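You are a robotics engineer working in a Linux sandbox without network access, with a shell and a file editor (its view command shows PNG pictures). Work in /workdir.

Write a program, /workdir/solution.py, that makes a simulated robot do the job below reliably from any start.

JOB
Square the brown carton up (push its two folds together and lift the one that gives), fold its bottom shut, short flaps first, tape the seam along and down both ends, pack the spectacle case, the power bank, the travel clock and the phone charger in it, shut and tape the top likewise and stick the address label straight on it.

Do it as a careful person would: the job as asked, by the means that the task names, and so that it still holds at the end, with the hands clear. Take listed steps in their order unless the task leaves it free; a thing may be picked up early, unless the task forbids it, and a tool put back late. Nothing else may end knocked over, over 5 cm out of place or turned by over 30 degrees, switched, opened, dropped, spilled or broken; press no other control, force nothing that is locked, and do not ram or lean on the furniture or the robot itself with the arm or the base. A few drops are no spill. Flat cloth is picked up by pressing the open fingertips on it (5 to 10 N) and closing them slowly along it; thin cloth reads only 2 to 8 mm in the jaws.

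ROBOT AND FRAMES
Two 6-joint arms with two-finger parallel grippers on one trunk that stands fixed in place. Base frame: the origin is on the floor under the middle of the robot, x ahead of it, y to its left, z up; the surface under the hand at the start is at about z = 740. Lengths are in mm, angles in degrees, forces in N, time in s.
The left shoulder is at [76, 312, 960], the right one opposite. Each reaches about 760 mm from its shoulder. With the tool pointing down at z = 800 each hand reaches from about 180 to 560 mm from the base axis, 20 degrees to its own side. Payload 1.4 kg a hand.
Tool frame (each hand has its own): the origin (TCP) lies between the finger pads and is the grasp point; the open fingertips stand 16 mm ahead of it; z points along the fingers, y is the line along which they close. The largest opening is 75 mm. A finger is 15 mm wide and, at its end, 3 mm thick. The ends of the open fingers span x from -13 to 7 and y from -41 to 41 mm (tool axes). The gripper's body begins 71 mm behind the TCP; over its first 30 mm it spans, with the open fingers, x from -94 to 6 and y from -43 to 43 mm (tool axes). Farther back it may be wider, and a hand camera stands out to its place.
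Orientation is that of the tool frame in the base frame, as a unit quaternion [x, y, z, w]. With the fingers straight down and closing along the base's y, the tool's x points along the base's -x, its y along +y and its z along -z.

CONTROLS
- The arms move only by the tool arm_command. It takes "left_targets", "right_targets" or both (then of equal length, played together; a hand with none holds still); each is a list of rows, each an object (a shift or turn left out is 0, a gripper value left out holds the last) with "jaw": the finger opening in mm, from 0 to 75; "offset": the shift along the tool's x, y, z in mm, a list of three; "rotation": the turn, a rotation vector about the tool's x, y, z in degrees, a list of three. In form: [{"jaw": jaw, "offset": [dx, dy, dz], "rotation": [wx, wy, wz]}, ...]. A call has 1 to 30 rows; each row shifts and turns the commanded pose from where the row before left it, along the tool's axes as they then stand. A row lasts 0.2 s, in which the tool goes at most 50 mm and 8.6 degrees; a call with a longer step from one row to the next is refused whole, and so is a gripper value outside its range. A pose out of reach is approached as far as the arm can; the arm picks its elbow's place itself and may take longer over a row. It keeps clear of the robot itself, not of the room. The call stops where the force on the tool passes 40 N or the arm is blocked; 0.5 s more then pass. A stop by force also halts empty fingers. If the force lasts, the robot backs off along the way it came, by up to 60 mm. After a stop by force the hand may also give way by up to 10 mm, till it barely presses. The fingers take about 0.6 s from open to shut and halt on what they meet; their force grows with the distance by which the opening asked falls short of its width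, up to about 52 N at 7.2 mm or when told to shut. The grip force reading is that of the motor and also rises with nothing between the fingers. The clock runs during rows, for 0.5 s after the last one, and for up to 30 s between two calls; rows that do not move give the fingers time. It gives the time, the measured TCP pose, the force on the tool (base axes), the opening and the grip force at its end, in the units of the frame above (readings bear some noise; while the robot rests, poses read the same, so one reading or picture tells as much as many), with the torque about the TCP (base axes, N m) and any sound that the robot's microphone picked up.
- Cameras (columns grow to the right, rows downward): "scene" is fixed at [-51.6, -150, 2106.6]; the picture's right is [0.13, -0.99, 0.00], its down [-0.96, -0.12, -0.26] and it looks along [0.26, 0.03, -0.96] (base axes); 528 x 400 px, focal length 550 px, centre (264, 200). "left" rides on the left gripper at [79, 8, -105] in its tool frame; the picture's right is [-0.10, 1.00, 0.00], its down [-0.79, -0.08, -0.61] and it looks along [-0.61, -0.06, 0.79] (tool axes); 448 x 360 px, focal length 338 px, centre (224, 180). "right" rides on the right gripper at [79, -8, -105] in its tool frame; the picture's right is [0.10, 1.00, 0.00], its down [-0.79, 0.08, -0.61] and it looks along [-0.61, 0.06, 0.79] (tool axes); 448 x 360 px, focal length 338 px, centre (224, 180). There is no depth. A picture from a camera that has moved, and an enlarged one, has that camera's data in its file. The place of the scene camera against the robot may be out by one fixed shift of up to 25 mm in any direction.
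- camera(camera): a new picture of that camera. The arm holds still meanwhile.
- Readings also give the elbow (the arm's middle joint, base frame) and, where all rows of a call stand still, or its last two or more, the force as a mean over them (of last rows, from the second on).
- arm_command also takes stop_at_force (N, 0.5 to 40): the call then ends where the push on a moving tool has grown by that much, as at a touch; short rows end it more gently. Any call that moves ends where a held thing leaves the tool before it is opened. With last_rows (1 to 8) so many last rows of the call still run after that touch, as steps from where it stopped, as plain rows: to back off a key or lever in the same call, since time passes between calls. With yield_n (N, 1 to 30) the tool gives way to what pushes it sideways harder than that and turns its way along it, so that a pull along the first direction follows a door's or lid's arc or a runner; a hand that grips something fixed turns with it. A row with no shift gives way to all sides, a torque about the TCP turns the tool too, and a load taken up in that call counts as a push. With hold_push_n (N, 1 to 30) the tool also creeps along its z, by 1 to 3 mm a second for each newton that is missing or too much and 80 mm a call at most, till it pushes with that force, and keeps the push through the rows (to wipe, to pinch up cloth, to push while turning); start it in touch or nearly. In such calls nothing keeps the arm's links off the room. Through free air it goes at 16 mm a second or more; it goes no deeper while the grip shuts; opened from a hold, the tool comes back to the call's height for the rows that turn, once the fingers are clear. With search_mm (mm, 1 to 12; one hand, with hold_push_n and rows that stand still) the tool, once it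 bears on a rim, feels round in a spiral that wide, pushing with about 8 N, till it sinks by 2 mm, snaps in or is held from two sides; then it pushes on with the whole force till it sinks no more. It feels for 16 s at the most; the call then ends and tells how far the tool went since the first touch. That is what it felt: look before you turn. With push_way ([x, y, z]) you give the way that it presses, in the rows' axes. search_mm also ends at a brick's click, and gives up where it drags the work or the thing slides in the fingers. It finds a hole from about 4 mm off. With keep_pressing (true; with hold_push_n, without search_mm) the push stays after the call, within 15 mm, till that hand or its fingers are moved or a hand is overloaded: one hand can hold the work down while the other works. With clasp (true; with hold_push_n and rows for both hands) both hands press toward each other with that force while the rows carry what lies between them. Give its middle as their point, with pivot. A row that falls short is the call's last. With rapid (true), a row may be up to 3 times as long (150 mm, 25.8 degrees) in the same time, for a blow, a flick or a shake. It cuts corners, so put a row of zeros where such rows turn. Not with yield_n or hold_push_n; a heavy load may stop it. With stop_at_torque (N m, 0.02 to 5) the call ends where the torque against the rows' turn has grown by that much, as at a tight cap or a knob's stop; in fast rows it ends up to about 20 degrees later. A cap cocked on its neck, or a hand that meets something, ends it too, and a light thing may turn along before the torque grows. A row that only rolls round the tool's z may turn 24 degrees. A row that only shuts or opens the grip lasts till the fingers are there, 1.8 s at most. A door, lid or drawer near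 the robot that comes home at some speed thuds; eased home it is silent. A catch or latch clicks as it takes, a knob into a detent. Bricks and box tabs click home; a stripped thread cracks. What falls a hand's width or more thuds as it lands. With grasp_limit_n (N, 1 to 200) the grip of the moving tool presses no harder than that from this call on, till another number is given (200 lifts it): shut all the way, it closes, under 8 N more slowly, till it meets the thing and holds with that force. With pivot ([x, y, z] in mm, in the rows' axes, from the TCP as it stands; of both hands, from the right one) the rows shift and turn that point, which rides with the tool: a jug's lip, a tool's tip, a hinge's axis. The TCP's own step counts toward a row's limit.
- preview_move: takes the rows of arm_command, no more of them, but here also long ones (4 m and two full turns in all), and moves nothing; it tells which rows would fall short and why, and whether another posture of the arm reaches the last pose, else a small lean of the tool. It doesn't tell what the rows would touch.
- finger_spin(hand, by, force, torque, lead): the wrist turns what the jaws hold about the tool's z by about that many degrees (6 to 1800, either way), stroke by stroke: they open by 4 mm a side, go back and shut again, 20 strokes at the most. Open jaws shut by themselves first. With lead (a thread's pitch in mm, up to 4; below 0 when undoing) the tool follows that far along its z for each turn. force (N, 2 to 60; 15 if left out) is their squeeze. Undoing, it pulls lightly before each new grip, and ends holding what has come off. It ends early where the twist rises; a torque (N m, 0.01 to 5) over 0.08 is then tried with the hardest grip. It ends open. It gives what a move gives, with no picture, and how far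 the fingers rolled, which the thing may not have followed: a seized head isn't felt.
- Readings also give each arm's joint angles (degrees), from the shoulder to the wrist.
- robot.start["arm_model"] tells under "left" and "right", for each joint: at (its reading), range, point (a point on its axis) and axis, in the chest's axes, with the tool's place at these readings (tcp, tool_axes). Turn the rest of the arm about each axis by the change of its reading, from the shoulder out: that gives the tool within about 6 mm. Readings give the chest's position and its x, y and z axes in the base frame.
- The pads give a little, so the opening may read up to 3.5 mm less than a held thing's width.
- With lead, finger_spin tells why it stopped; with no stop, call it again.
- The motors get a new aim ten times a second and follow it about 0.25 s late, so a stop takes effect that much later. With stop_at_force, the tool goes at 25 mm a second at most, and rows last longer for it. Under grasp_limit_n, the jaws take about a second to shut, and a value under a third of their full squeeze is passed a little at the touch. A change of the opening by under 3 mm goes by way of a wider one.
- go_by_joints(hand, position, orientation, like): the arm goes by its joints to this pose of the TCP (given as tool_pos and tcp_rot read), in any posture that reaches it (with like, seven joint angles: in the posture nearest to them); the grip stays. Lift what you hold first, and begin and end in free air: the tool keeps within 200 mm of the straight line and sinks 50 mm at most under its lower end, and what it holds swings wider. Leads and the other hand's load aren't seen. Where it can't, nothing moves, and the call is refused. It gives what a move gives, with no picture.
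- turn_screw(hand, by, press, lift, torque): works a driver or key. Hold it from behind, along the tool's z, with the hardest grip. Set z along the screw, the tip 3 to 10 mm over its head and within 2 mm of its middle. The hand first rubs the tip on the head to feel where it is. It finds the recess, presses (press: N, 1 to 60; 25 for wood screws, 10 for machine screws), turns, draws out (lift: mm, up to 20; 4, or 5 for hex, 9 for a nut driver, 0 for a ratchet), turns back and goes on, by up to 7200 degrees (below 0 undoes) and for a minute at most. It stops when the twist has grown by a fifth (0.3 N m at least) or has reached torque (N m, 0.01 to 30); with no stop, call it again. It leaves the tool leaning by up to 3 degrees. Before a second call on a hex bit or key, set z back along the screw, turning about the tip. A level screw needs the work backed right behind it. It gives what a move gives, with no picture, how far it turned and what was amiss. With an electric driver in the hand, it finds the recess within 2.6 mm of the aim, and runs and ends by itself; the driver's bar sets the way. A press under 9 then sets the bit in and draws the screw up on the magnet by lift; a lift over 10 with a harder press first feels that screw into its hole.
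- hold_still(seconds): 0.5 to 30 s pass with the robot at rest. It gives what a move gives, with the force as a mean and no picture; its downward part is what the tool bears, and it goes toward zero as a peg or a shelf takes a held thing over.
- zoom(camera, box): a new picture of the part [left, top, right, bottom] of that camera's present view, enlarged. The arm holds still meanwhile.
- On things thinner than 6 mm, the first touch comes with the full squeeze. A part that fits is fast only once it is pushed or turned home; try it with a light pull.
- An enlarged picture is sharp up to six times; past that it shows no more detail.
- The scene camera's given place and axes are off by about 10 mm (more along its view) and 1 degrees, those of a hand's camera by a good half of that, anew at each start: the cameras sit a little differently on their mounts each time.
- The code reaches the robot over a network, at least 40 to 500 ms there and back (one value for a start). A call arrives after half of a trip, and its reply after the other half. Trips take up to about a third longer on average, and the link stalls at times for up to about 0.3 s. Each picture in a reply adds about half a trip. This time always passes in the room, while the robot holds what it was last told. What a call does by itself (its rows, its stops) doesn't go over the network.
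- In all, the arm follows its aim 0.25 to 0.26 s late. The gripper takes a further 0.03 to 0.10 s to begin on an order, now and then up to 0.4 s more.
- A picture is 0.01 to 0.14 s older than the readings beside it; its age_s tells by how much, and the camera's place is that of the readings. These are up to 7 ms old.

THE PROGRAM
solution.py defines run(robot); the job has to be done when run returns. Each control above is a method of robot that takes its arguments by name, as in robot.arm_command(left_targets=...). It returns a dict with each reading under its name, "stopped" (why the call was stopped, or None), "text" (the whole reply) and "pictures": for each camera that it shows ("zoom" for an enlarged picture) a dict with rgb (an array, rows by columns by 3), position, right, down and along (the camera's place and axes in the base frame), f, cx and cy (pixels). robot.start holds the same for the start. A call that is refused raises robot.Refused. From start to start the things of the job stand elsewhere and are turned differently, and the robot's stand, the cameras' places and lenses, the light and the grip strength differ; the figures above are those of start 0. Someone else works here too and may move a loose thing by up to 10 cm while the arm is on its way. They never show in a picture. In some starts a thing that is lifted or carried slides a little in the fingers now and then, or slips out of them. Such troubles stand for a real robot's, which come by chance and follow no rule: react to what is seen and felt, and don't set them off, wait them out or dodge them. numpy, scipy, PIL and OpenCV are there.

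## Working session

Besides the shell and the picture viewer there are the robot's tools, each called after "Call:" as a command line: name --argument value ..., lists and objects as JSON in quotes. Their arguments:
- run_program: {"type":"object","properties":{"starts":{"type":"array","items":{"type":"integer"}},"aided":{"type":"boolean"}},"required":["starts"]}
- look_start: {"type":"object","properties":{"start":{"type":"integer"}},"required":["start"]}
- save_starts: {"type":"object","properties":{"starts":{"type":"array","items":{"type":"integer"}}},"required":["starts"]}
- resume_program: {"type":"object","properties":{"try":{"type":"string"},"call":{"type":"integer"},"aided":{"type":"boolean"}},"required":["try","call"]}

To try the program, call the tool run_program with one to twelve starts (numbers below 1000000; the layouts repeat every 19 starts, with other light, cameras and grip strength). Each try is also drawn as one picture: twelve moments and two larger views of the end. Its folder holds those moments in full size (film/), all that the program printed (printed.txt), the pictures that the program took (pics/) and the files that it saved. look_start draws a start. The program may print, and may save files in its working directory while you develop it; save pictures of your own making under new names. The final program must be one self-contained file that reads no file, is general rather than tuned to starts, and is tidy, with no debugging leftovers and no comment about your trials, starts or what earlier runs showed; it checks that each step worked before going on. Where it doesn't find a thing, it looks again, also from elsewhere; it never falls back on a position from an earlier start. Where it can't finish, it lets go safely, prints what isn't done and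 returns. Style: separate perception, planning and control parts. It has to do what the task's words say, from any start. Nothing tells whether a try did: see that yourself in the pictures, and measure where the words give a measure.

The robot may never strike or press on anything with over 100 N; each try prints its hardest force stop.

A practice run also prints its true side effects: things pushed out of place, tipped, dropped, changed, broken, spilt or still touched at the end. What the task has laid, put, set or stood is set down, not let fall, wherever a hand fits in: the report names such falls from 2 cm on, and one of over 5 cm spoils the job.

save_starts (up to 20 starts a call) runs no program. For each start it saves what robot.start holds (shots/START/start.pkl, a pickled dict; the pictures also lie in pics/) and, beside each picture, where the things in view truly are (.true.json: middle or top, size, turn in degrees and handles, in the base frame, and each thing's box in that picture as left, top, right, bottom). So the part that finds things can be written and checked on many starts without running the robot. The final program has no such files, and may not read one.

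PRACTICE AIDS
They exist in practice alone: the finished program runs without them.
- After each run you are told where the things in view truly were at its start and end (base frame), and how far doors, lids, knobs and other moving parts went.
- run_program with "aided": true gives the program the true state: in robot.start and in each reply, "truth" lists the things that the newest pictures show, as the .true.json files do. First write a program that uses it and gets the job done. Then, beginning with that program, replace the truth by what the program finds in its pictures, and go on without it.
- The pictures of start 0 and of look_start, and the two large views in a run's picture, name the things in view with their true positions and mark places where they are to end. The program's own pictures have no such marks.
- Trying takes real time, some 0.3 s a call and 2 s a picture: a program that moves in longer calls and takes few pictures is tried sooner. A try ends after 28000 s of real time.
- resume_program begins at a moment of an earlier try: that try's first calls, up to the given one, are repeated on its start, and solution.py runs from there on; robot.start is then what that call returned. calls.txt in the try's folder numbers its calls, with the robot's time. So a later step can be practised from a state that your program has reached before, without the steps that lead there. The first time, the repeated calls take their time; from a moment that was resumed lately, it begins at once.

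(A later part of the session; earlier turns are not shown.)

```bash
cd /workdir && sed -n 262,290p src/70_job.py; cat src/30_things.py src/40_views.py
```

```text
            self.driver.move({self.left: aim})
            dbg('hold', self.left.error(), tr())
        self.see_carton(replace(self.carton, flaps=(90,) * 4), hands=[self.right])

    def roll(self, aims, speed=SLOW, laying=True):
        """Rolls the gun along a part of its way. The tape is heard to rip off the roll as it is laid, and to snap if it parts."""
        self.driver.sounds.clear()
        self.driver.move({self.right: aims}, speed, rest=1)
        dbg('roll', place(inv(self.carton.top), place(self.right.pose, self.right.aim.at)), self.right.error(), ''.join(s[0] for s in self.driver.sounds), tr())
        if norm(self.right.error()) > 20:
            raise Setback('the roller left its way')
        if 'snap' in self.driver.sounds or (laying and 'rip' not in self.driver.sounds):
            raise Setback('the tape did not run on')

    def tape(self):
        """Lays one strip up the right wall, along the seam and down the left wall."""
        way = self.plan_taping()
        self.pick_up(self.right, self.gun, lambda: (way.grip,))
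        far, near = way.approach()
        self.travel({self.right: far}, speed=1.5 * BRISK)
        self.driver.move({self.right: near})
        self.driver.settle(self.right, tolerance=1.5)
        self.lay_strip(way)
        self.set_down(self.right, self.gun, way.grip, self.gun.pose)
        self.see_carton(self.carton)

    def lay_strip(self, way):
        left, right, move = self.left, self.right, self.driver.move
        (over, *pinning), (easing, *parting) = way.pinning(), way.parting()
# ======================================================================================================
# MODELS OF THE THINGS
# ======================================================================================================

def rounded_block(length, width, low, high, radius, bevel=0.0, centre=(0, 0)):
    """The corners of a block with rounded upright edges and a bevelled top and bottom."""
    angles = np.arange(0, 360, 22.5) + 11.25
    rim = np.column_stack([cos(angles), sin(angles)])
    core = np.sign(rim) * (vec(length, width) / 2 - radius) + centre
    layers = {(low, bevel), (low + bevel, 0), (high - bevel, 0), (high, bevel)}
    return np.vstack([np.column_stack([core + (radius - inset) * 1.01 * rim, np.full(len(rim), z)])
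                      for z, inset in layers])


class Thing:
    """A rigid thing on the table. Its frame is on the table top, with x along its length."""

    WEIGHT, MASS_CENTRE = 1.0, (0, 0, 0)

    def __init__(self, name, colours, parts, symmetry=180):
        self.name, self.colours, self.parts, self.symmetry = name, colours, parts, symmetry
        self.pose = None
        self.low, self.high = np.vstack(parts).min(axis=0), np.vstack(parts).max(axis=0)
        self.size = self.high - self.low
        self.width, self.jaw = self.size[1], OPEN       # where it is gripped, and the opening for that

    def spheres(self):
        radius = self.size[2] / 2
        x, y = self.size[:2] / 2 - radius
        return np.array([(a, b, radius, radius) for a in np.linspace(-x, x, int(x / 15) + 2) for b in (-y, y)])

    def load(self, grip):
        spheres = self.spheres()
        return Load(np.column_stack([place(inv(grip), spheres[:, :3]), spheres[:, 3]]), self.WEIGHT,
                    tuple(place(inv(grip), self.MASS_CENTRE)))

    def solids(self, pose=None):
        return [place(self.pose if pose is None else pose, part) for part in self.parts]

    def boxes(self, pose=None):
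        return [Box((self.pose if pose is None else pose) @ shift(*(part.min(axis=0) + part.max(axis=0)) / 2),
                    np.ptp(part, axis=0) / 2) for part in self.parts]


def on_table(x, y, yaw=0.0):
    return shift(x, y, TABLE) @ rz(yaw)


def goods():
    """The things to pack, in the order in which they go in."""
    return [Thing('spectacle case', ('wine',), [rounded_block(135, 52, 0, 34, 18, 7)]),
            Thing('power bank', ('blue',), [rounded_block(92, 52, 0, 23, 6, 2)]),
            Thing('travel clock', ('green',), [rounded_block(54, 54, 0, 26, 8, 2)], 90),
            Thing('phone charger', ('white', 'grey'), [rounded_block(48, 42, 0, 28, 5, 2)])]


class Feeder(Thing):
    """The label feeder, known by the white label that lies on it. Its frame is under the middle of the label."""

    LABEL = vec(114, 76, 75)    # the label's length and width, and its height over the table

    def __init__(self):
        length, width, height = self.LABEL
        super().__init__('address label', ('white', 'grey'), [rounded_block(length, width, height - 0.5, height, 2)])

    def boxes(self, pose=None):
        pose = self.pose if pose is None else pose
        return [Box(pose @ shift(26, 0, 37), vec(60, 60, 38)), *super().boxes(pose)]


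class Gun(Thing):
    """The tape gun, which lies on its side. Its frame is under the roller, with x from the handle to the roller."""

    MIDDLE = 29.0       # the height of its middle plane as it lies
    ROLLER, ROLLER_RADIUS = vec(1, 4, MIDDLE), 12.0
    JAW = 56.0
    ROLL = (-106, 60)
    WEIGHT, MASS_CENTRE = 3.7, (-125, 48, MIDDLE)
    SPHERES = vec(0, 0, MIDDLE, 0) + ([(0, 0, z, 13) for z in (-15, 0, 15)] + [(-35, 15, 0, 26), (-160, 65, -20, 15)]
                                      + [(-106 + 27 * cos(a), 60 + 27 * sin(a), 0, 32) for a in range(0, 360, 60)]
                                      + [(x, 30, 0, 17) for x in range(-170, -296, -22)])

    def __init__(self):
        hub = rounded_block(74, 74, 55, 56, 37, centre=self.ROLL)
        handle = place(shift(-230, 29.5) @ rz(2.2), rounded_block(130, 24, 13, 45, 5, 4))
        super().__init__('tape gun', ('red',), [hub, handle], 360)
        self.width, self.jaw = 24.0, self.JAW

    def spheres(self):
        return self.SPHERES

    def boxes(self, pose=None):
        pose = self.pose if pose is None else pose
        roll = [Box(pose @ shift(*self.ROLL, 28) @ rz(angle), vec(52, 22, 28)) for angle in range(0, 180, 45)]
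        return roll + [Box(pose @ shift(-25, 10, 28), vec(38, 23, 28)), super().boxes(pose)[1]]


LENGTH, WIDTH, CARD = 220.0, 150.0, 3.4         # inside the carton, and the thickness of its card
LONG_WALL, SHORT_WALL, FLAP, TUBE = 101.0, 93.0, 75.0, 252.0
NEAR, FAR, LEFT, RIGHT = range(4)


@dataclass
class Carton:
    """The carton. Its frame is in the middle of its walls, with y along it and z towards the end being worked on."""
    x: float
    y: float
    yaw: float = 0.0
    corner: float = 2.0             # the angle between its walls, 90 when square
    flaps: tuple = (0, 0, 0, 0)     # how far the near, far, left and right flap of that end are folded in
    lying: bool = True              # that end is towards the robot; else it is up
    other_end_shut: bool = False
    name = 'carton'

    @property
    def pose(self):
        standing = LONG_WALL / 2 + CARD if self.other_end_shut else TUBE / 2
        height = CARD + WIDTH / 2 * sin(self.corner) if self.lying else standing
        return on_table(self.x, self.y, self.yaw) @ shift(z=height) @ ry(-90 * self.lying)

    @property
    def top(self):
        """The frame in the middle of the shut end's outer face."""
        return self.pose @ shift(z=LONG_WALL / 2 + CARD / 2)

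    def wall(self, which):
        """A wall's frame, with x pointing out and z as the carton's, and the wall's length and height."""
        across = vec(sin(self.corner), -cos(self.corner), 0) * WIDTH / 2
        if which in (NEAR, FAR):
            return self.pose @ rz(180 * (which == NEAR)) @ shift(*across) @ shift(CARD / 2), LENGTH, LONG_WALL
        end = rz(180 * (which == RIGHT)) @ shift(y=LENGTH / 2) @ rz(self.corner) @ shift(CARD / 2)
        return self.pose @ end, WIDTH, SHORT_WALL

    def flap(self, which, angle):
        """A flap's frame in the middle of its hinge, with z along the flap and x out of its outer face."""
        wall, _, height = self.wall(which)
        return wall @ shift(z=height / 2) @ ry(-angle)

    def wall_boxes(self):
        """The walls, with the flaps of the other end while these stand open."""
        below = CARD if self.other_end_shut else FLAP
        return [Box(wall @ shift(z=-below / 2), vec(CARD, length + CARD, height + below) / 2)
                for wall, length, height in map(self.wall, range(4))]

    def flap_boxes(self):
        return [Box(self.flap(which, angle) @ shift(z=FLAP / 2), vec(CARD, self.wall(which)[1] - CARD, FLAP) / 2)
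                for which, angle in enumerate(self.flaps)]

    def boxes(self):
        return self.wall_boxes() + self.flap_boxes()

    def solids(self):
        flaps = [box.corners() for box in self.flap_boxes()]
        body = [box.corners() for box in self.wall_boxes()]
        return [np.vstack(body + flaps)] if np.ptp(self.flaps) < 8 else [np.vstack(body)] + flaps


# ======================================================================================================
# PERCEPTION
# ======================================================================================================

FINGER_OUTLINE = ((7, 16), (-3, 16), (-15, 0), (-45, -30), (-94, -45), (-94, -60), (7, -60))


def grown(mask, pixels):
    disc = cv2.getStructuringElement(cv2.MORPH_ELLIPSE, (2 * pixels + 1,) * 2)
    return cv2.dilate(mask.astype(np.uint8), disc) > 0


class View:
    """A hand camera's picture with the camera's true pose and the part of it that the robot hides."""

    def __init__(self, picture, arm, other):
        self.rgb = np.array(picture['rgb'], np.uint8)
        self.focal, self.centre = picture['f'], vec(picture['cx'], picture['cy']) - 0.5
        self.arm, self.mount = arm, arm.mount_in(picture)
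        self.joints_less_offsets = arm.joints - arm.offsets
        self.pose = self._kinds = None
        self.locate()
        self.hidden = self._robot_mask(arm, other)

    def locate(self):
        """Works out the camera's pose by the arm's present calibration."""
        self.pose = self.arm.tool(self.joints_less_offsets + self.arm.offsets) @ self.mount @ self.arm.mount_error

    def local(self, points):
        return (points - self.pose[:3, 3]) @ self.pose[:3, :3]

    def pixels(self, points):
        local = self.local(points)
        return self.centre + self.focal * local[..., :2] / np.maximum(local[..., 2:], 15)

    def bearings(self, pixels):
        flat = (np.asarray(pixels, float) - self.centre) / self.focal
        return unit(np.concatenate([flat, np.ones_like(flat[..., :1])], axis=-1))

    def at_height(self, pixels, z):
        rays = self.bearings(pixels) @ self.pose[:3, :3].T
        return self.pose[:3, 3] + rays * (z - self.pose[2, 3]) / np.minimum(rays[..., 2:], -0.05)

    def shows(self, points):
        """Which points lie in the part of the picture that the robot leaves free."""
        free = sampled((~self.hidden).astype(np.uint8), self.pixels(points).reshape(1, -1, 2))
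        return (free.reshape(points.shape[:-1]) > 0) & (self.local(points)[..., 2] > 50)

    def coloured(self, colours):
        """The mask of the pixels that have one of the named colours."""
        if self._kinds is None:
            tint = tints(cv2.GaussianBlur(self.rgb.astype(np.float32), (0, 0), 0.9)) - self.arm.table_tint
            nearest = np.argmin([(tint[..., 0] - a) ** 2 + (tint[..., 1] - b) ** 2 for a, b in COLOURS.values()], axis=0)
            warmer_than_table = tint[..., 0] - tint[..., 1] > 0.08 - 0.12 * np.minimum(tint[..., 2], 0)
            nearest = np.where(nearest < 2, warmer_than_table, nearest)     # shadows warm the table's colour too
            neutral = np.abs(tint[..., :2] - COLOURS['white']).max(axis=-1) < 0.17
            self._kinds = np.where(neutral & (tint[..., 2] < -0.62), len(COLOURS), nearest).astype(np.uint8)
        return np.isin([*COLOURS, 'black'], colours)[self._kinds]

    def covered(self, solids):
        """The mask of the pixels on which convex solids, each given by its corners, are seen."""
        mask = np.zeros(self.rgb.shape[:2], np.uint8)
        for corners in solids:
            if self.local(corners)[:, 2].max() > 15:
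                cv2.fillConvexPoly(mask, cv2.convexHull(np.round(self.pixels(corners)).astype(np.int32)), 1)
        return mask > 0

    def _robot_mask(self, arm, other):
        solids = [place(arm.pose, [(x, sign * (arm.width / 2 + out * (8 - 0.3 * z)), z)
                                   for x, z in FINGER_OUTLINE for out in (0, 1)]) for sign in (-1, 1)]
        solids.append(Box(arm.pose @ shift(-44, 0, -69), vec(50, 48, 11)).corners())
        ball = unit(np.vstack([CUBE, np.eye(3), -np.eye(3)]))
        solids += [centre + 1.25 * radius * ball for centre, radius in zip(*other.spheres(other.joints))]
        pixels = np.indices(self.rgb.shape[1::-1]).T[2::4, 2::4]
        on_deck = DECK.distance(self.at_height(pixels, DECK.pose[2, 3] + DECK.half[2])) < 1
        return grown(self.covered(solids) | on_deck.repeat(4, axis=0).repeat(4, axis=1), 5)


def matched_features(views):
    """Features seen in two views: the numbers of the views and the bearings in each."""
    sift = cv2.SIFT_create(700, contrastThreshold=0.015, enable_precise_upscale=True)
    found = {}
    for number, view in enumerate(views):
        free = (~grown(view.hidden, 18)).astype(np.uint8)
        keys, codes = sift.detectAndCompute(cv2.cvtColor(view.rgb, cv2.COLOR_RGB2GRAY), free)
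        if len(keys) >= 15:
            found[number] = view.bearings([key.pt for key in keys]), np.sqrt(codes / codes.sum(1, keepdims=True))
    matches = [np.zeros((0, 8))]
    for i, j in combinations(found, 2):
        unlike = 1 - found[i][1] @ found[j][1].T
        best_two = np.partition(unlike, 1, axis=1)
        distinct = best_two[:, 0] < 0.56 * best_two[:, 1]
        a, b = found[i][0][distinct], found[j][0][unlike.argmin(axis=1)[distinct]]
        if len(np.unique(b, axis=0)) < 15:
            continue
        _, fitting = cv2.findEssentialMat(a[:, :2] / a[:, 2:], b[:, :2] / b[:, 2:], np.eye(3), cv2.RANSAC,
                                          0.995, 1.2 / views[i].focal, 200)
        if fitting is not None and fitting.sum() >= 15:
            matches.append(np.column_stack([np.full((len(a), 2), (i, j)), a, b])[fitting[:, 0] > 0])
    matches = np.vstack(matches)
    return matches[:, 0].astype(int), matches[:, 1].astype(int), matches[:, 2:5], matches[:, 5:]


def sight_lines(views, matches):
    """For each match: the first camera's place, the way to the second, and the two rays."""
    i, j, a, b = matches
    poses = np.array([view.pose for view in views])
    return (poses[i, :3, 3], poses[j, :3, 3] - poses[i, :3, 3],
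            np.einsum('nij,nj->ni', poses[i, :3, :3], a), np.einsum('nij,nj->ni', poses[j, :3, :3], b))


def misses(views, matches):
    """By how many pixels the two rays of each match pass one another."""
    _, between, u, v = sight_lines(views, matches)
    across_u, across_v = np.cross(between, u), np.cross(between, v)
    spread = np.sqrt((across_u ** 2 + across_v ** 2).sum(axis=1) + 1e-6)
    return views[0].focal * (across_u * v).sum(axis=1) / spread


def feature_points(views, matches, tolerance):
    """The places of the features whose rays meet within so many pixels and at a useful angle."""
    origin, between, u, v = sight_lines(views, matches)
    across = np.cross(u, v)
    size = (across ** 2).sum(axis=1) + 1e-9
    reach = (np.cross(between, v) * across).sum(axis=1) / size
    good = (size > 0.06) & (reach > 100) & (reach < 1000) & (np.abs(misses(views, matches)) < tolerance)
    return (origin + u * reach[:, None])[good]


class Calibration:
    """Finds each arm's joint offsets, camera mount and base shift from features seen in many postures."""

    SPREAD = vec(0.4, 0.5, 0.5, 2, 2, 2, 4, 4, 7, 0.5, 0.5, 0.5, 3, 3, 3)

    def __init__(self, arms):
        self.arms = arms
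        # The readings are taken as about right with the tool straight down in the middle of its range.
        self.middles = [joints_for(arm.side, shift(400, 200 * arm.side, 800) @ DOWN) for arm in arms]
        self.sags = [sag(arm.side, middle) for arm, middle in zip(arms, self.middles)]

    def _misses(self, values, views, matches):
        for arm, own, middle, sagged in zip(self.arms, values.reshape(len(self.arms), -1), self.middles, self.sags):
            arm.offsets, arm.mount_error = own[:6], shift(*own[6:9]) @ spin(own[9:12])
            read, true = link_frames(arm.side, [middle, middle + own[:6] + sagged])[-1][:, :3, 3]
            arm.base = shift(*(own[12:] + read - true))
        for view in views:
            view.locate()
        return misses(views, matches)

    def fit(self, views, matches):
        """Sets the arms and the views to the best values; returns the median miss in pixels."""
        spread = np.tile(self.SPREAD, len(self.arms))
        best = robust_fit(lambda values: (self._misses(values, views, matches), 0.4), 0 * spread, spread,
                          (25, 10, 4, 2, 1, 0.7, 0.7, 0.7))
        dbg('values', best)
        return np.median(np.abs(self._misses(best, views, matches)))


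def find_leaflet(points, tolerance, rng):
    """The printed board that stands behind the work, as a box through the feature points on it."""
    points = points[(points[:, 2] > TABLE + 20) & (points[:, 2] < TABLE + 400) & (points[:, 0] > 300)]
    if len(points) < 30:
        return None
    design = np.column_stack([np.ones(len(points)), points[:, 1:]])
    trials = [np.linalg.lstsq(design[rows], points[rows, 0], rcond=None)[0]
              for rows in rng.integers(len(points), size=(200, 3))]
    on = max((np.abs(design @ plane - points[:, 0]) < tolerance for plane in trials), key=np.sum)
    plane = np.linalg.lstsq(design[on], points[on, 0], rcond=None)[0]
    pose = facing(points[on].mean(axis=0), vec(-1, *plane[1:]), (0, 0, 1))
    low, high = np.percentile(place(inv(pose), points[on]), (0.2, 99.8), axis=0)
    low[0] = (TABLE - pose[2, 3]) / pose[2, 0]
    return Box(pose @ shift(*(low + high)[:2] / 2), vec(*(high - low)[:2] / 2 + (15, 45), 2))
```

```bash
cd /workdir && cat src/45_finding.py src/50_planning.py
```

```text
# Colours as (log red/green, log blue/green) less those of the table top, which takes out each camera's cast.
COLOURS = {'table': (0, 0), 'card': (0.105, -0.125), 'grey': (-0.05, 0.07), 'white': (-0.11, 0.2),
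           'orange': (0.25, -0.55), 'red': (0.95, 0.02), 'wine': (0.62, 0.3),
           'blue': (-0.55, 0.62), 'green': (-0.55, -0.18), 'dark wood': (0.38, 0.05)}


def tints(rgb):
    """Log red/green, log blue/green and log brightness."""
    logs = np.log(np.asarray(rgb, np.float32) + 4)
    return np.stack([logs[..., 0] - logs[..., 1], logs[..., 2] - logs[..., 1], logs[..., 1]], axis=-1)


def sampled(image, pixels):
    return cv2.remap(image, *np.moveaxis(pixels.astype(np.float32), -1, 0), cv2.INTER_LINEAR)


def table_grid(step=10):
    return np.stack(np.meshgrid(np.arange(100, 800, step), np.arange(-950, 550, step), TABLE, indexing='ij'),
                    axis=-1)[:, :, 0]


def table_tint(views):
    """The colour of the table top in one camera's views: that of the brighter part of what lies at its height."""
    grid = table_grid()[20:45, 30:115]
    seen = np.vstack([tints(sampled(view.rgb, view.pixels(grid)))[view.shows(grid)] for view in views])
    warm = seen[seen[:, 0] - seen[:, 1] > np.percentile(seen[:, 0] - seen[:, 1], 20)]
    return np.median(warm[warm[:, 2] > np.percentile(warm[:, 2], 75)], axis=0)


def filled(mask):
    """The mask with each of its patches made convex."""
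    solid = np.zeros(mask.shape, np.uint8)
    for contour in cv2.findContours(mask.astype(np.uint8), cv2.RETR_EXTERNAL, cv2.CHAIN_APPROX_SIMPLE)[0]:
        cv2.fillConvexPoly(solid, cv2.convexHull(contour), 1)
    return solid > 0


class Silhouette:
    """The part of a view that has certain colours, with points along its edge, their normals and which are sharp."""

    COARSE = 4

    def __init__(self, view, colours, behind=()):
        self.view = view
        self.hidden = view.hidden | grown(view.covered(behind), 4)
        mask = view.coloured(colours) & ~self.hidden
        mask = ~grown(~grown(~grown(~mask, 1), 3), 2)
        self.mask = mask if 'card' in colours else filled(mask)
        votes = (2.0 * self.mask - 1) * ~self.hidden
        self.votes = cv2.resize(votes, None, fx=1 / self.COARSE, fy=1 / self.COARSE, interpolation=cv2.INTER_AREA)
        self.points, self.normals, self.sharp = self._edge(grown(mask, 2) & ~grown(self.hidden, 4))

    def _edge(self, usable):
        usable[:4] = usable[-4:] = usable[:, :4] = usable[:, -4:] = False
        rows, columns = np.nonzero(self.mask & grown(~self.mask, 1) & usable)
        rows, columns = rows[(rows + columns // 2) % 2 == 0], columns[(rows + columns // 2) % 2 == 0]
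        slopes = np.gradient(cv2.GaussianBlur(self.mask.astype(np.float32), (0, 0), 2.5))
        normals = -unit(np.column_stack([slopes[1][rows, columns], slopes[0][rows, columns]]))
        points, sharp = np.column_stack([columns, rows]).astype(float), np.zeros(len(rows), bool)
        if len(points):
            steps = np.arange(-3.5, 4, 0.5)
            across = sampled(self.view.rgb.astype(np.float32), points[:, None] + steps[:, None] * normals[:, None])
            change = norm(across[:, 2:] - across[:, :-2], axis=2) ** 4 + 1e-6
            points += normals * (change @ steps[1:-1] / change.sum(axis=1))[:, None]
            sharp = np.abs(np.log((across[:, :4].mean(axis=1) + 4) / (across[:, -4:].mean(axis=1) + 4))).max(axis=1) > 0.09
        return points, normals, sharp

    def blobs(self, height, area):
        """Where, at a height, the patches lie that are not much smaller or larger than an area."""
        _, _, stats, centres = cv2.connectedComponentsWithStats(self.mask.astype(np.uint8))
        places = self.view.at_height(centres[1:], height)
        sizes = stats[1:, cv2.CC_STAT_AREA] * (self.view.local(places)[:, 2] / self.view.focal) ** 2
        return places[(sizes > 0.25 * area) & (sizes < 2.5 * area), :2]

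    def overlap(self, solids):
        """The area of the solids' picture that has the colours, less that which has not."""
        canvas = np.zeros(self.votes.shape, np.uint8)
        for corners in solids:
            pixels = (self.view.pixels(corners) + 0.5) / self.COARSE - 0.5
            cv2.fillConvexPoly(canvas, cv2.convexHull(np.round(16 * pixels).astype(np.int32)), 1, shift=4)
        return self.votes[canvas > 0].sum()

    def offsets(self, solids):
        """How far each edge point lies outside the solids' outline in mm, and whether it faces the same way."""
        offsets, alike = np.full(len(self.points), np.inf), np.zeros(len(self.points), bool)
        for corners in solids:
            pixels = self.view.pixels(corners)
            hull = pixels[cv2.convexHull(pixels.astype(np.float32), returnPoints=False)[:, 0]]
            normals = unit((np.roll(hull, -1, axis=0) - hull) @ [[0, -1], [1, 0]])
            outside = self.points @ normals.T - (hull * normals).sum(axis=1)
            own = outside.max(axis=1)
            alike = np.where(own < offsets, (normals[outside.argmax(axis=1)] * self.normals).sum(axis=1) > 0.8, alike)
            offsets = np.minimum(offsets, own)
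        return offsets * norm(self.view.local(solids[0].mean(axis=0))) / self.view.focal, alike

    def support(self, solids):
        """Counts of the pixels on the solids' outline: those near an edge of the silhouette, and all in view."""
        inside = self.view.covered(solids)
        outline = inside & grown(~inside, 1) & ~grown(self.hidden, 6)
        return (outline & grown(self.mask, 4) & grown(~self.mask, 4)).sum(), outline.sum()

    def tally(self, solids):
        """Counts of pixels: coloured and all within the solids' picture, then the same in a band round it."""
        inside = self.view.covered(solids)
        band = grown(inside, 9) & ~grown(inside, 2)
        return [(part & ~self.hidden & kind).sum() for part in (inside, band) for kind in (self.mask, True)]


def outline_quality(silhouettes, solids):
    """The share of the solids' outline in view along which the silhouettes have an edge."""
    supported, length = np.sum([silhouette.support(solids) for silhouette in silhouettes], axis=0)
    return supported / (length + 30)


def match_quality(silhouettes, solids):
    """1 where the solids just cover coloured patches with sharp edges, 0 or less where they have nothing to do with them."""
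    coloured, inside, spilt, band = np.sum([silhouette.tally(solids) for silhouette in silhouettes], axis=0)
    sharp = np.concatenate([one.sharp[np.abs(one.offsets(solids)[0]) < 6] for one in silhouettes])
    return (coloured / (inside + 100) - spilt / (band + 20)) * min(sharp.sum() / (0.6 * len(sharp) + 5), 1)


def fit_outline(silhouettes, solids_for, start, spread, scales=(8, 5, 3, 2, 1.5, 1.5)):
    """The values, near a start, for which the outline of the solids lies on the silhouettes' edges."""
    def residuals(values):
        solids = solids_for(values)
        offsets, alike = map(np.concatenate, zip(*[silhouette.offsets(solids) for silhouette in silhouettes]))
        return offsets, 0.1 * alike
    return robust_fit(residuals, vec(*start), vec(*spread), scales)


def find_thing(thing, views, behind=(), where=None):
    """The pose of a thing and how well it matches. `where` tells the places at which it may be."""
    silhouettes = [Silhouette(view, thing.colours, behind) for view in views]
    main = thing.parts[0]
    spots = np.vstack([silhouette.blobs(TABLE + main[:, 2].mean(), np.ptp(main, axis=0)[:2].prod())
                       for silhouette in silhouettes])
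    spots = [spot for number, spot in enumerate(spots)
             if (where is None or where(spot)) and not (norm(spots[:number] - spot, axis=1) < 8).any()]

    def pose_for(values):
        return on_table(*values) @ shift(*-main.mean(axis=0)[:2])

    def solids_for(values):
        return thing.solids(pose_for(values))

    def seeing(values):
        return [one for one in silhouettes if max(one.view.shows(part).mean() for part in solids_for(values)) > 0.25]

    starts = [] if thing.pose is None else [vec(*thing.solids()[0].mean(axis=0)[:2], heading(thing.pose))]
    for spot in spots:
        witnesses = seeing((*spot, 0))
        start = max(((*spot, yaw) for yaw in range(-thing.symmetry // 2, thing.symmetry // 2, 10)),
                    key=lambda values: sum(one.overlap(solids_for(values)) for one in witnesses))
        nearly_square = thing.size[0] < 1.3 * thing.size[1] and thing.symmetry > 90
        starts += [start + vec(0, 0, quarter) for quarter in (0, 90)[:1 + nearly_square]]
    best = None, 0.0
    for start in filter(seeing, starts):
        values = fit_outline(seeing(start), solids_for, start, (30, 30, 30))
        quality = match_quality(seeing(start), solids_for(values))
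        if thing.pose is not None and start is starts[0] and abs(values[2] - start[2]) < 15:
            quality *= 1.2
        if quality > best[1]:
            best = pose_for(values), quality
    return best


def find_carton(expected, views, loose=(), roam=60):
    """The carton near where it is expected, and how well it matches. `loose` gives the spread of further values:
    the angle between its walls, then those of its flaps."""
    silhouettes = [Silhouette(view, ('card', 'orange')) for view in views]
    start = vec(expected.x, expected.y, expected.yaw, expected.corner, *expected.flaps)

    def carton_for(values):
        x, y, yaw, corner, *flaps = np.r_[values, start[len(values):]]
        return replace(expected, x=x, y=y, yaw=yaw, corner=corner, flaps=tuple(flaps))

    shape = carton_for((0, 0, 0)).solids()

    def mismatch(values):
        solids = [place(shift(*values[:2]) @ rz(values[2]), corners) for corners in shape]
        return -sum(silhouette.overlap(solids) for silhouette in silhouettes)

    rough, _ = descend(mismatch, start[:3], vec(roam, roam, roam / 5), 250, np.random.default_rng(0))
    results = []
    for first in (start[:3], rough):
        values = fit_outline(silhouettes, lambda values: carton_for(values).solids(),
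                             np.r_[first, start[3:3 + len(loose)]], (30, 30, 10, *loose), (14, 10, 7, 5, 3, 2, 1.5, 1.5))
        results.append((carton_for(values), outline_quality(silhouettes, carton_for(values).solids())))
    return max(results, key=lambda result: result[1])


class TableTop:
    """Where the table top is, as a convex outline round the places at which it was seen."""

    def __init__(self, views, back):
        grid = table_grid()
        votes = sum((sampled(view.coloured(('table',)).astype(np.float32), view.pixels(grid)) - 0.6)
                    * view.shows(grid) for view in views)
        seen = grown(~grown(votes <= 0, 3), 3) & (grid[..., 0] < back)
        self.outline = cv2.convexHull(grid[seen][:, :2].astype(np.float32))
        self.back = back

    def room(self, points):
        """How far the outermost of some points is inside the table's edge."""
        return min(cv2.pointPolygonTest(self.outline, (float(x), float(y)), True) for x, y, *_ in points)

    def may_hold(self, spot):
        return self.room([(min(spot[0], self.back - 100), spot[1])]) > -25 and spot[0] < self.back + 150


# ======================================================================================================
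# PLANNING
# ======================================================================================================

def sphere_gaps(centres, radii, other_centres, other_radii):
    """The smallest gap between two sets of spheres, for each posture."""
    squares = ((centres ** 2).sum(axis=-1)[..., :, None] + (other_centres ** 2).sum(axis=-1)[..., None, :]
               - 2 * centres @ np.swapaxes(other_centres, -1, -2))
    return (np.sqrt(np.maximum(squares, 0)) - radii[:, None] - other_radii).min(axis=(-1, -2))


class Planner:
    """Knows what stands in the room, rates postures and finds ways between them."""

    FINGERTIPS = 4      # the first spheres of a hand

    def __init__(self, arms, rng):
        self.arms, self.rng = arms, rng
        self.obstacles = {'robot': ROBOT_BODY, 'table': [Box(shift(600, 0, TABLE - 100), vec(600, 1500, 100))],
                          'unseen sides': [Box(shift(0, y, 1000), vec(1500, 200, 900)) for y in (760, -1050)]}

    def other(self, arm):
        return self.arms[arm is self.arms[0]]

    def room_gap(self, arm, joints, jaw=None, ignore=(), touching=()):
        """Gap to the obstacles and to the arm itself. The fingertips and the load may meet those `touching`."""
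        centres, radii = arm.spheres(joints, jaw)
        upper = len(radii) - len(UPPER_ARM_SPHERES)
        hand = upper - len(FOREARM_SPHERES) - len(WRIST_SPHERES)
        gap = sphere_gaps(centres[..., :hand, :], radii[:hand], centres[..., upper:, :], radii[upper:]) - 10
        moving = np.arange(upper + 4)
        passive = np.r_[self.FINGERTIPS:hand - len(arm.load.spheres), hand:upper + 4]
        for name, boxes in self.obstacles.items():
            if name not in ignore:
                which = passive if name in touching else moving
                for box in boxes:
                    gap = np.minimum(gap, (box.distance(centres[..., which, :]) - radii[which]).min(axis=-1))
        return gap

    def arm_gap(self, arm, joints, jaw=None, other_joints=None, other_jaw=None):
        other = self.other(arm)
        theirs = other.spheres(other.joints if other_joints is None else other_joints, other_jaw)
        return sphere_gaps(*arm.spheres(joints, jaw), *theirs) - 4

    def gap(self, arm, joints, jaw=None, ignore=()):
        return np.minimum(self.room_gap(arm, joints, jaw, ignore), self.arm_gap(arm, joints, jaw))

    def guard_gap(self, commands, jaws):
        """The gap that the robot's own guard sees round the commanded arms, to its body and to one another."""
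        spheres = [arm.spheres(own, jaws.get(arm), as_read=True) for arm, own in commands.items()]
        gaps = [(box.distance(centres[..., :-3, :]) - radii[:-3]).min() - 6 * (box is DECK)
                for centres, radii in spheres[:len(jaws)] for box in ROBOT_BODY]
        return min(gaps + [sphere_gaps(*one, *other).min() for one, other in combinations(spheres, 2)])

    def strain(self, paths, ignore=(), touching=(), alone=False):
        """A cost for following aims, given for one arm or for both: 0 with room to spare all round."""
        cost, joints, commands, jaws = 0.0, {}, {}, {}
        for arm, aims in paths.items():
            joints[arm] = arm.solve(np.array([aim.pose for aim in aims]))
            jaws[arm] = max(arm.width if aim.jaw is None else aim.jaw for aim in aims)
            effort = arm.effort_for(joints[arm], [aim.force for aim in aims], aims[0].at)
            commands[arm] = arm.commands_for(joints[arm], effort)
            margin = min(arm.margin(joints[arm]).min(), arm.margin(commands[arm] + arm.offsets).min() + 2)
            gap = self.room_gap(arm, joints[arm], jaws[arm], ignore, touching).min()
            cost += max(8 - margin, 0) ** 2 / 8 + 10 * max(3 - margin, 0) + shortfall(gap, 12)
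        if not alone:
            arm = next(iter(paths))
            other = self.other(arm)
            commands.setdefault(other, other.command)
            cost += shortfall(self.arm_gap(arm, joints[arm], jaws[arm], joints.get(other), jaws.get(other)).min(), 16)
        gap = self.guard_gap(commands, jaws)
        return cost + shortfall(gap, 16) + 3 * max(8 - gap, 0)

    def best(self, paths_for, settings, penalty=None, **allowances):
        """Chooses the settings of a movement, each given as name: (usual value, spread), for the least strain."""
        usual, spread = np.array(list(settings.values()), float).T

        def chosen(away):
            return dict(zip(settings, usual + away * spread))

        def cost(away):
            return ((away ** 2 + away ** 4).sum() + (penalty(**chosen(away)) if penalty else 0)
                    + self.strain(paths_for(**chosen(away)), **allowances))

        away, least = descend(cost, 0 * usual, 1, 20 * len(usual) + 20, self.rng, enough=0.3)
        if least > 0.5:
            polished = minimize(cost, away, method='BFGS', options=dict(maxiter=14, eps=0.01))
            away, least = polished.x, polished.fun
        return chosen(away), least

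    def look_postures(self, arm, targets, eye, spread, border=None):
        """Free postures whose hand camera is near an eye point and looks at some points, with a cost for each.

        With a border (a value of y) the arm keeps to its side of that instead of minding the other arm.
        """
        eyes = eye + spread * self.rng.normal(size=(1500, 3))
        towards = targets.mean(axis=0) - eyes
        cameras = facing(eyes, towards, self.rng.normal(size=eyes.shape)) @ rx(self.rng.uniform(-17, -6, len(eyes)))
        joints = arm.solve(cameras @ inv(arm.camera))
        good = np.flatnonzero((arm.margin(joints) > 5) & (norm(towards, axis=1) > 200))[:150]
        centres, radii = arm.spheres(joints[good], OPEN)
        aside = (self.arm_gap(arm, joints[good], OPEN) if border is None
                 else (arm.side * (centres[..., 1] - border) - radii).min(axis=-1))
        good = good[(aside > 20) & (self.room_gap(arm, joints[good], OPEN) > 28)]
        local = (targets - eyes[good, None]) @ cameras[good, :3, :3]
        out, down = np.abs(local[..., 0] / local[..., 2]), local[..., 1] / local[..., 2]
        past_fingers = (down < np.maximum(out - 0.5, -0.2)) | (out < 0.2) & (down < 0.33)
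        unseen = 1 - (past_fingers & (out < 0.62) & (down > -0.5)).mean(axis=1)
        return joints[good], norm(eyes[good] - eye, axis=1) + 0.4 * norm(joints[good] - arm.joints, axis=1) + 200 * unseen

    def look_posture(self, arm, targets, eye, border=None):
        joints, costs = np.zeros((0, 6)), np.zeros(0)
        for spread in (35, 70, 120, 200, 200, 300):
            more = self.look_postures(arm, np.atleast_2d(targets), eye, spread, border)
            joints, costs = np.vstack([joints, more[0]]), np.r_[costs, more[1]]
            if len(joints) >= (10 if spread < 200 else 1):
                return joints[costs.argmin()]
        raise Setback(f'the {arm.name} camera has no place to look from')

    def varied_look_postures(self, arm, target, count):
        """Postures that look at a target and differ as much as can be, in a short round trip."""
        pool = np.vstack([self.look_postures(arm, target + 40 * self.rng.normal(size=(1, 3)),
                                             vec(300, 200 * arm.side, 1050), 130, -40)[0] for _ in range(8)])
        chosen = [arm.joints]
        for _ in range(count):
            chosen.append(pool[cdist(pool, chosen).min(axis=1).argmax()])
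        tour = [chosen.pop(0)]
        while chosen:
            tour.append(chosen.pop(cdist(tour[-1:], chosen).argmin()))
        return tour[1:]

    def free_together(self, goals, jaw):
        """Whether both arms can go straight to their goals at the same time."""
        shares = np.linspace(0, 1, 40)[:, None]
        (arm, own), (other, theirs) = [(arm, arm.joints + shares * (goal - arm.joints)) for arm, goal in goals.items()]
        gaps = (self.room_gap(arm, own, jaw), self.room_gap(other, theirs, jaw), self.arm_gap(arm, own, jaw, theirs, jaw))
        return all(gap.min() > min(20, gap[0] - 1, gap[-1] - 1) for gap in gaps)

    def route(self, arm, goal, jaw=None, ignore=()):
        """Postures to pass on the way to a goal, by a road map whose links are tested as they are needed."""
        ends = np.array([arm.joints, goal])
        end_gaps = self.gap(arm, ends, jaw, ignore)
        if end_gaps[1] < -12 or arm.margin(goal) < -1:
            raise Setback(f'the {arm.name} arm cannot take the pose that is needed')

        def free(joints, wanted):
            needed = np.minimum(wanted, (end_gaps - 2 + wanted / 60 * cdist(joints, ends)).min(axis=1))
            return self.gap(arm, joints, jaw, ignore) > needed

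        for count, spread, wanted in ((0, 0, 22), (60, 20, 22), (120, 35, 15), (200, 25, 8), (250, 50, 4)):
            shares = np.clip(self.rng.uniform(-0.3, 1.3, (count, 1)), 0, 1)
            scatter = spread * self.rng.random((count, 1)) * self.rng.normal(size=(count, 6))
            nodes = ends[0] + shares * (ends[1] - ends[0]) + scatter
            nodes = np.vstack([ends, nodes[(arm.margin(nodes) > 3) & free(nodes, wanted)] if count else nodes])
            lengths = cdist(nodes, nodes) ** 1.1 + 15
            tested = set()
            for _ in range(1 + 2 * count):
                _, before = dijkstra(lengths, indices=1, return_predecessors=True)
                if before[0] < 0:
                    break
                way = [0]
                while way[-1] != 1:
                    way.append(before[way[-1]])
                for a, b in zip(way, way[1:]):
                    steps = int(norm(nodes[a] - nodes[b]) / 3) + 2
                    if (a, b) not in tested and not free(np.linspace(nodes[a], nodes[b], steps), wanted).all():
                        lengths[a, b] = lengths[b, a] = 0
                        break
                    tested.add((a, b))
                else:
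                    return list(nodes[way[1:]])
        raise Setback(f'the {arm.name} arm finds no free way')
```

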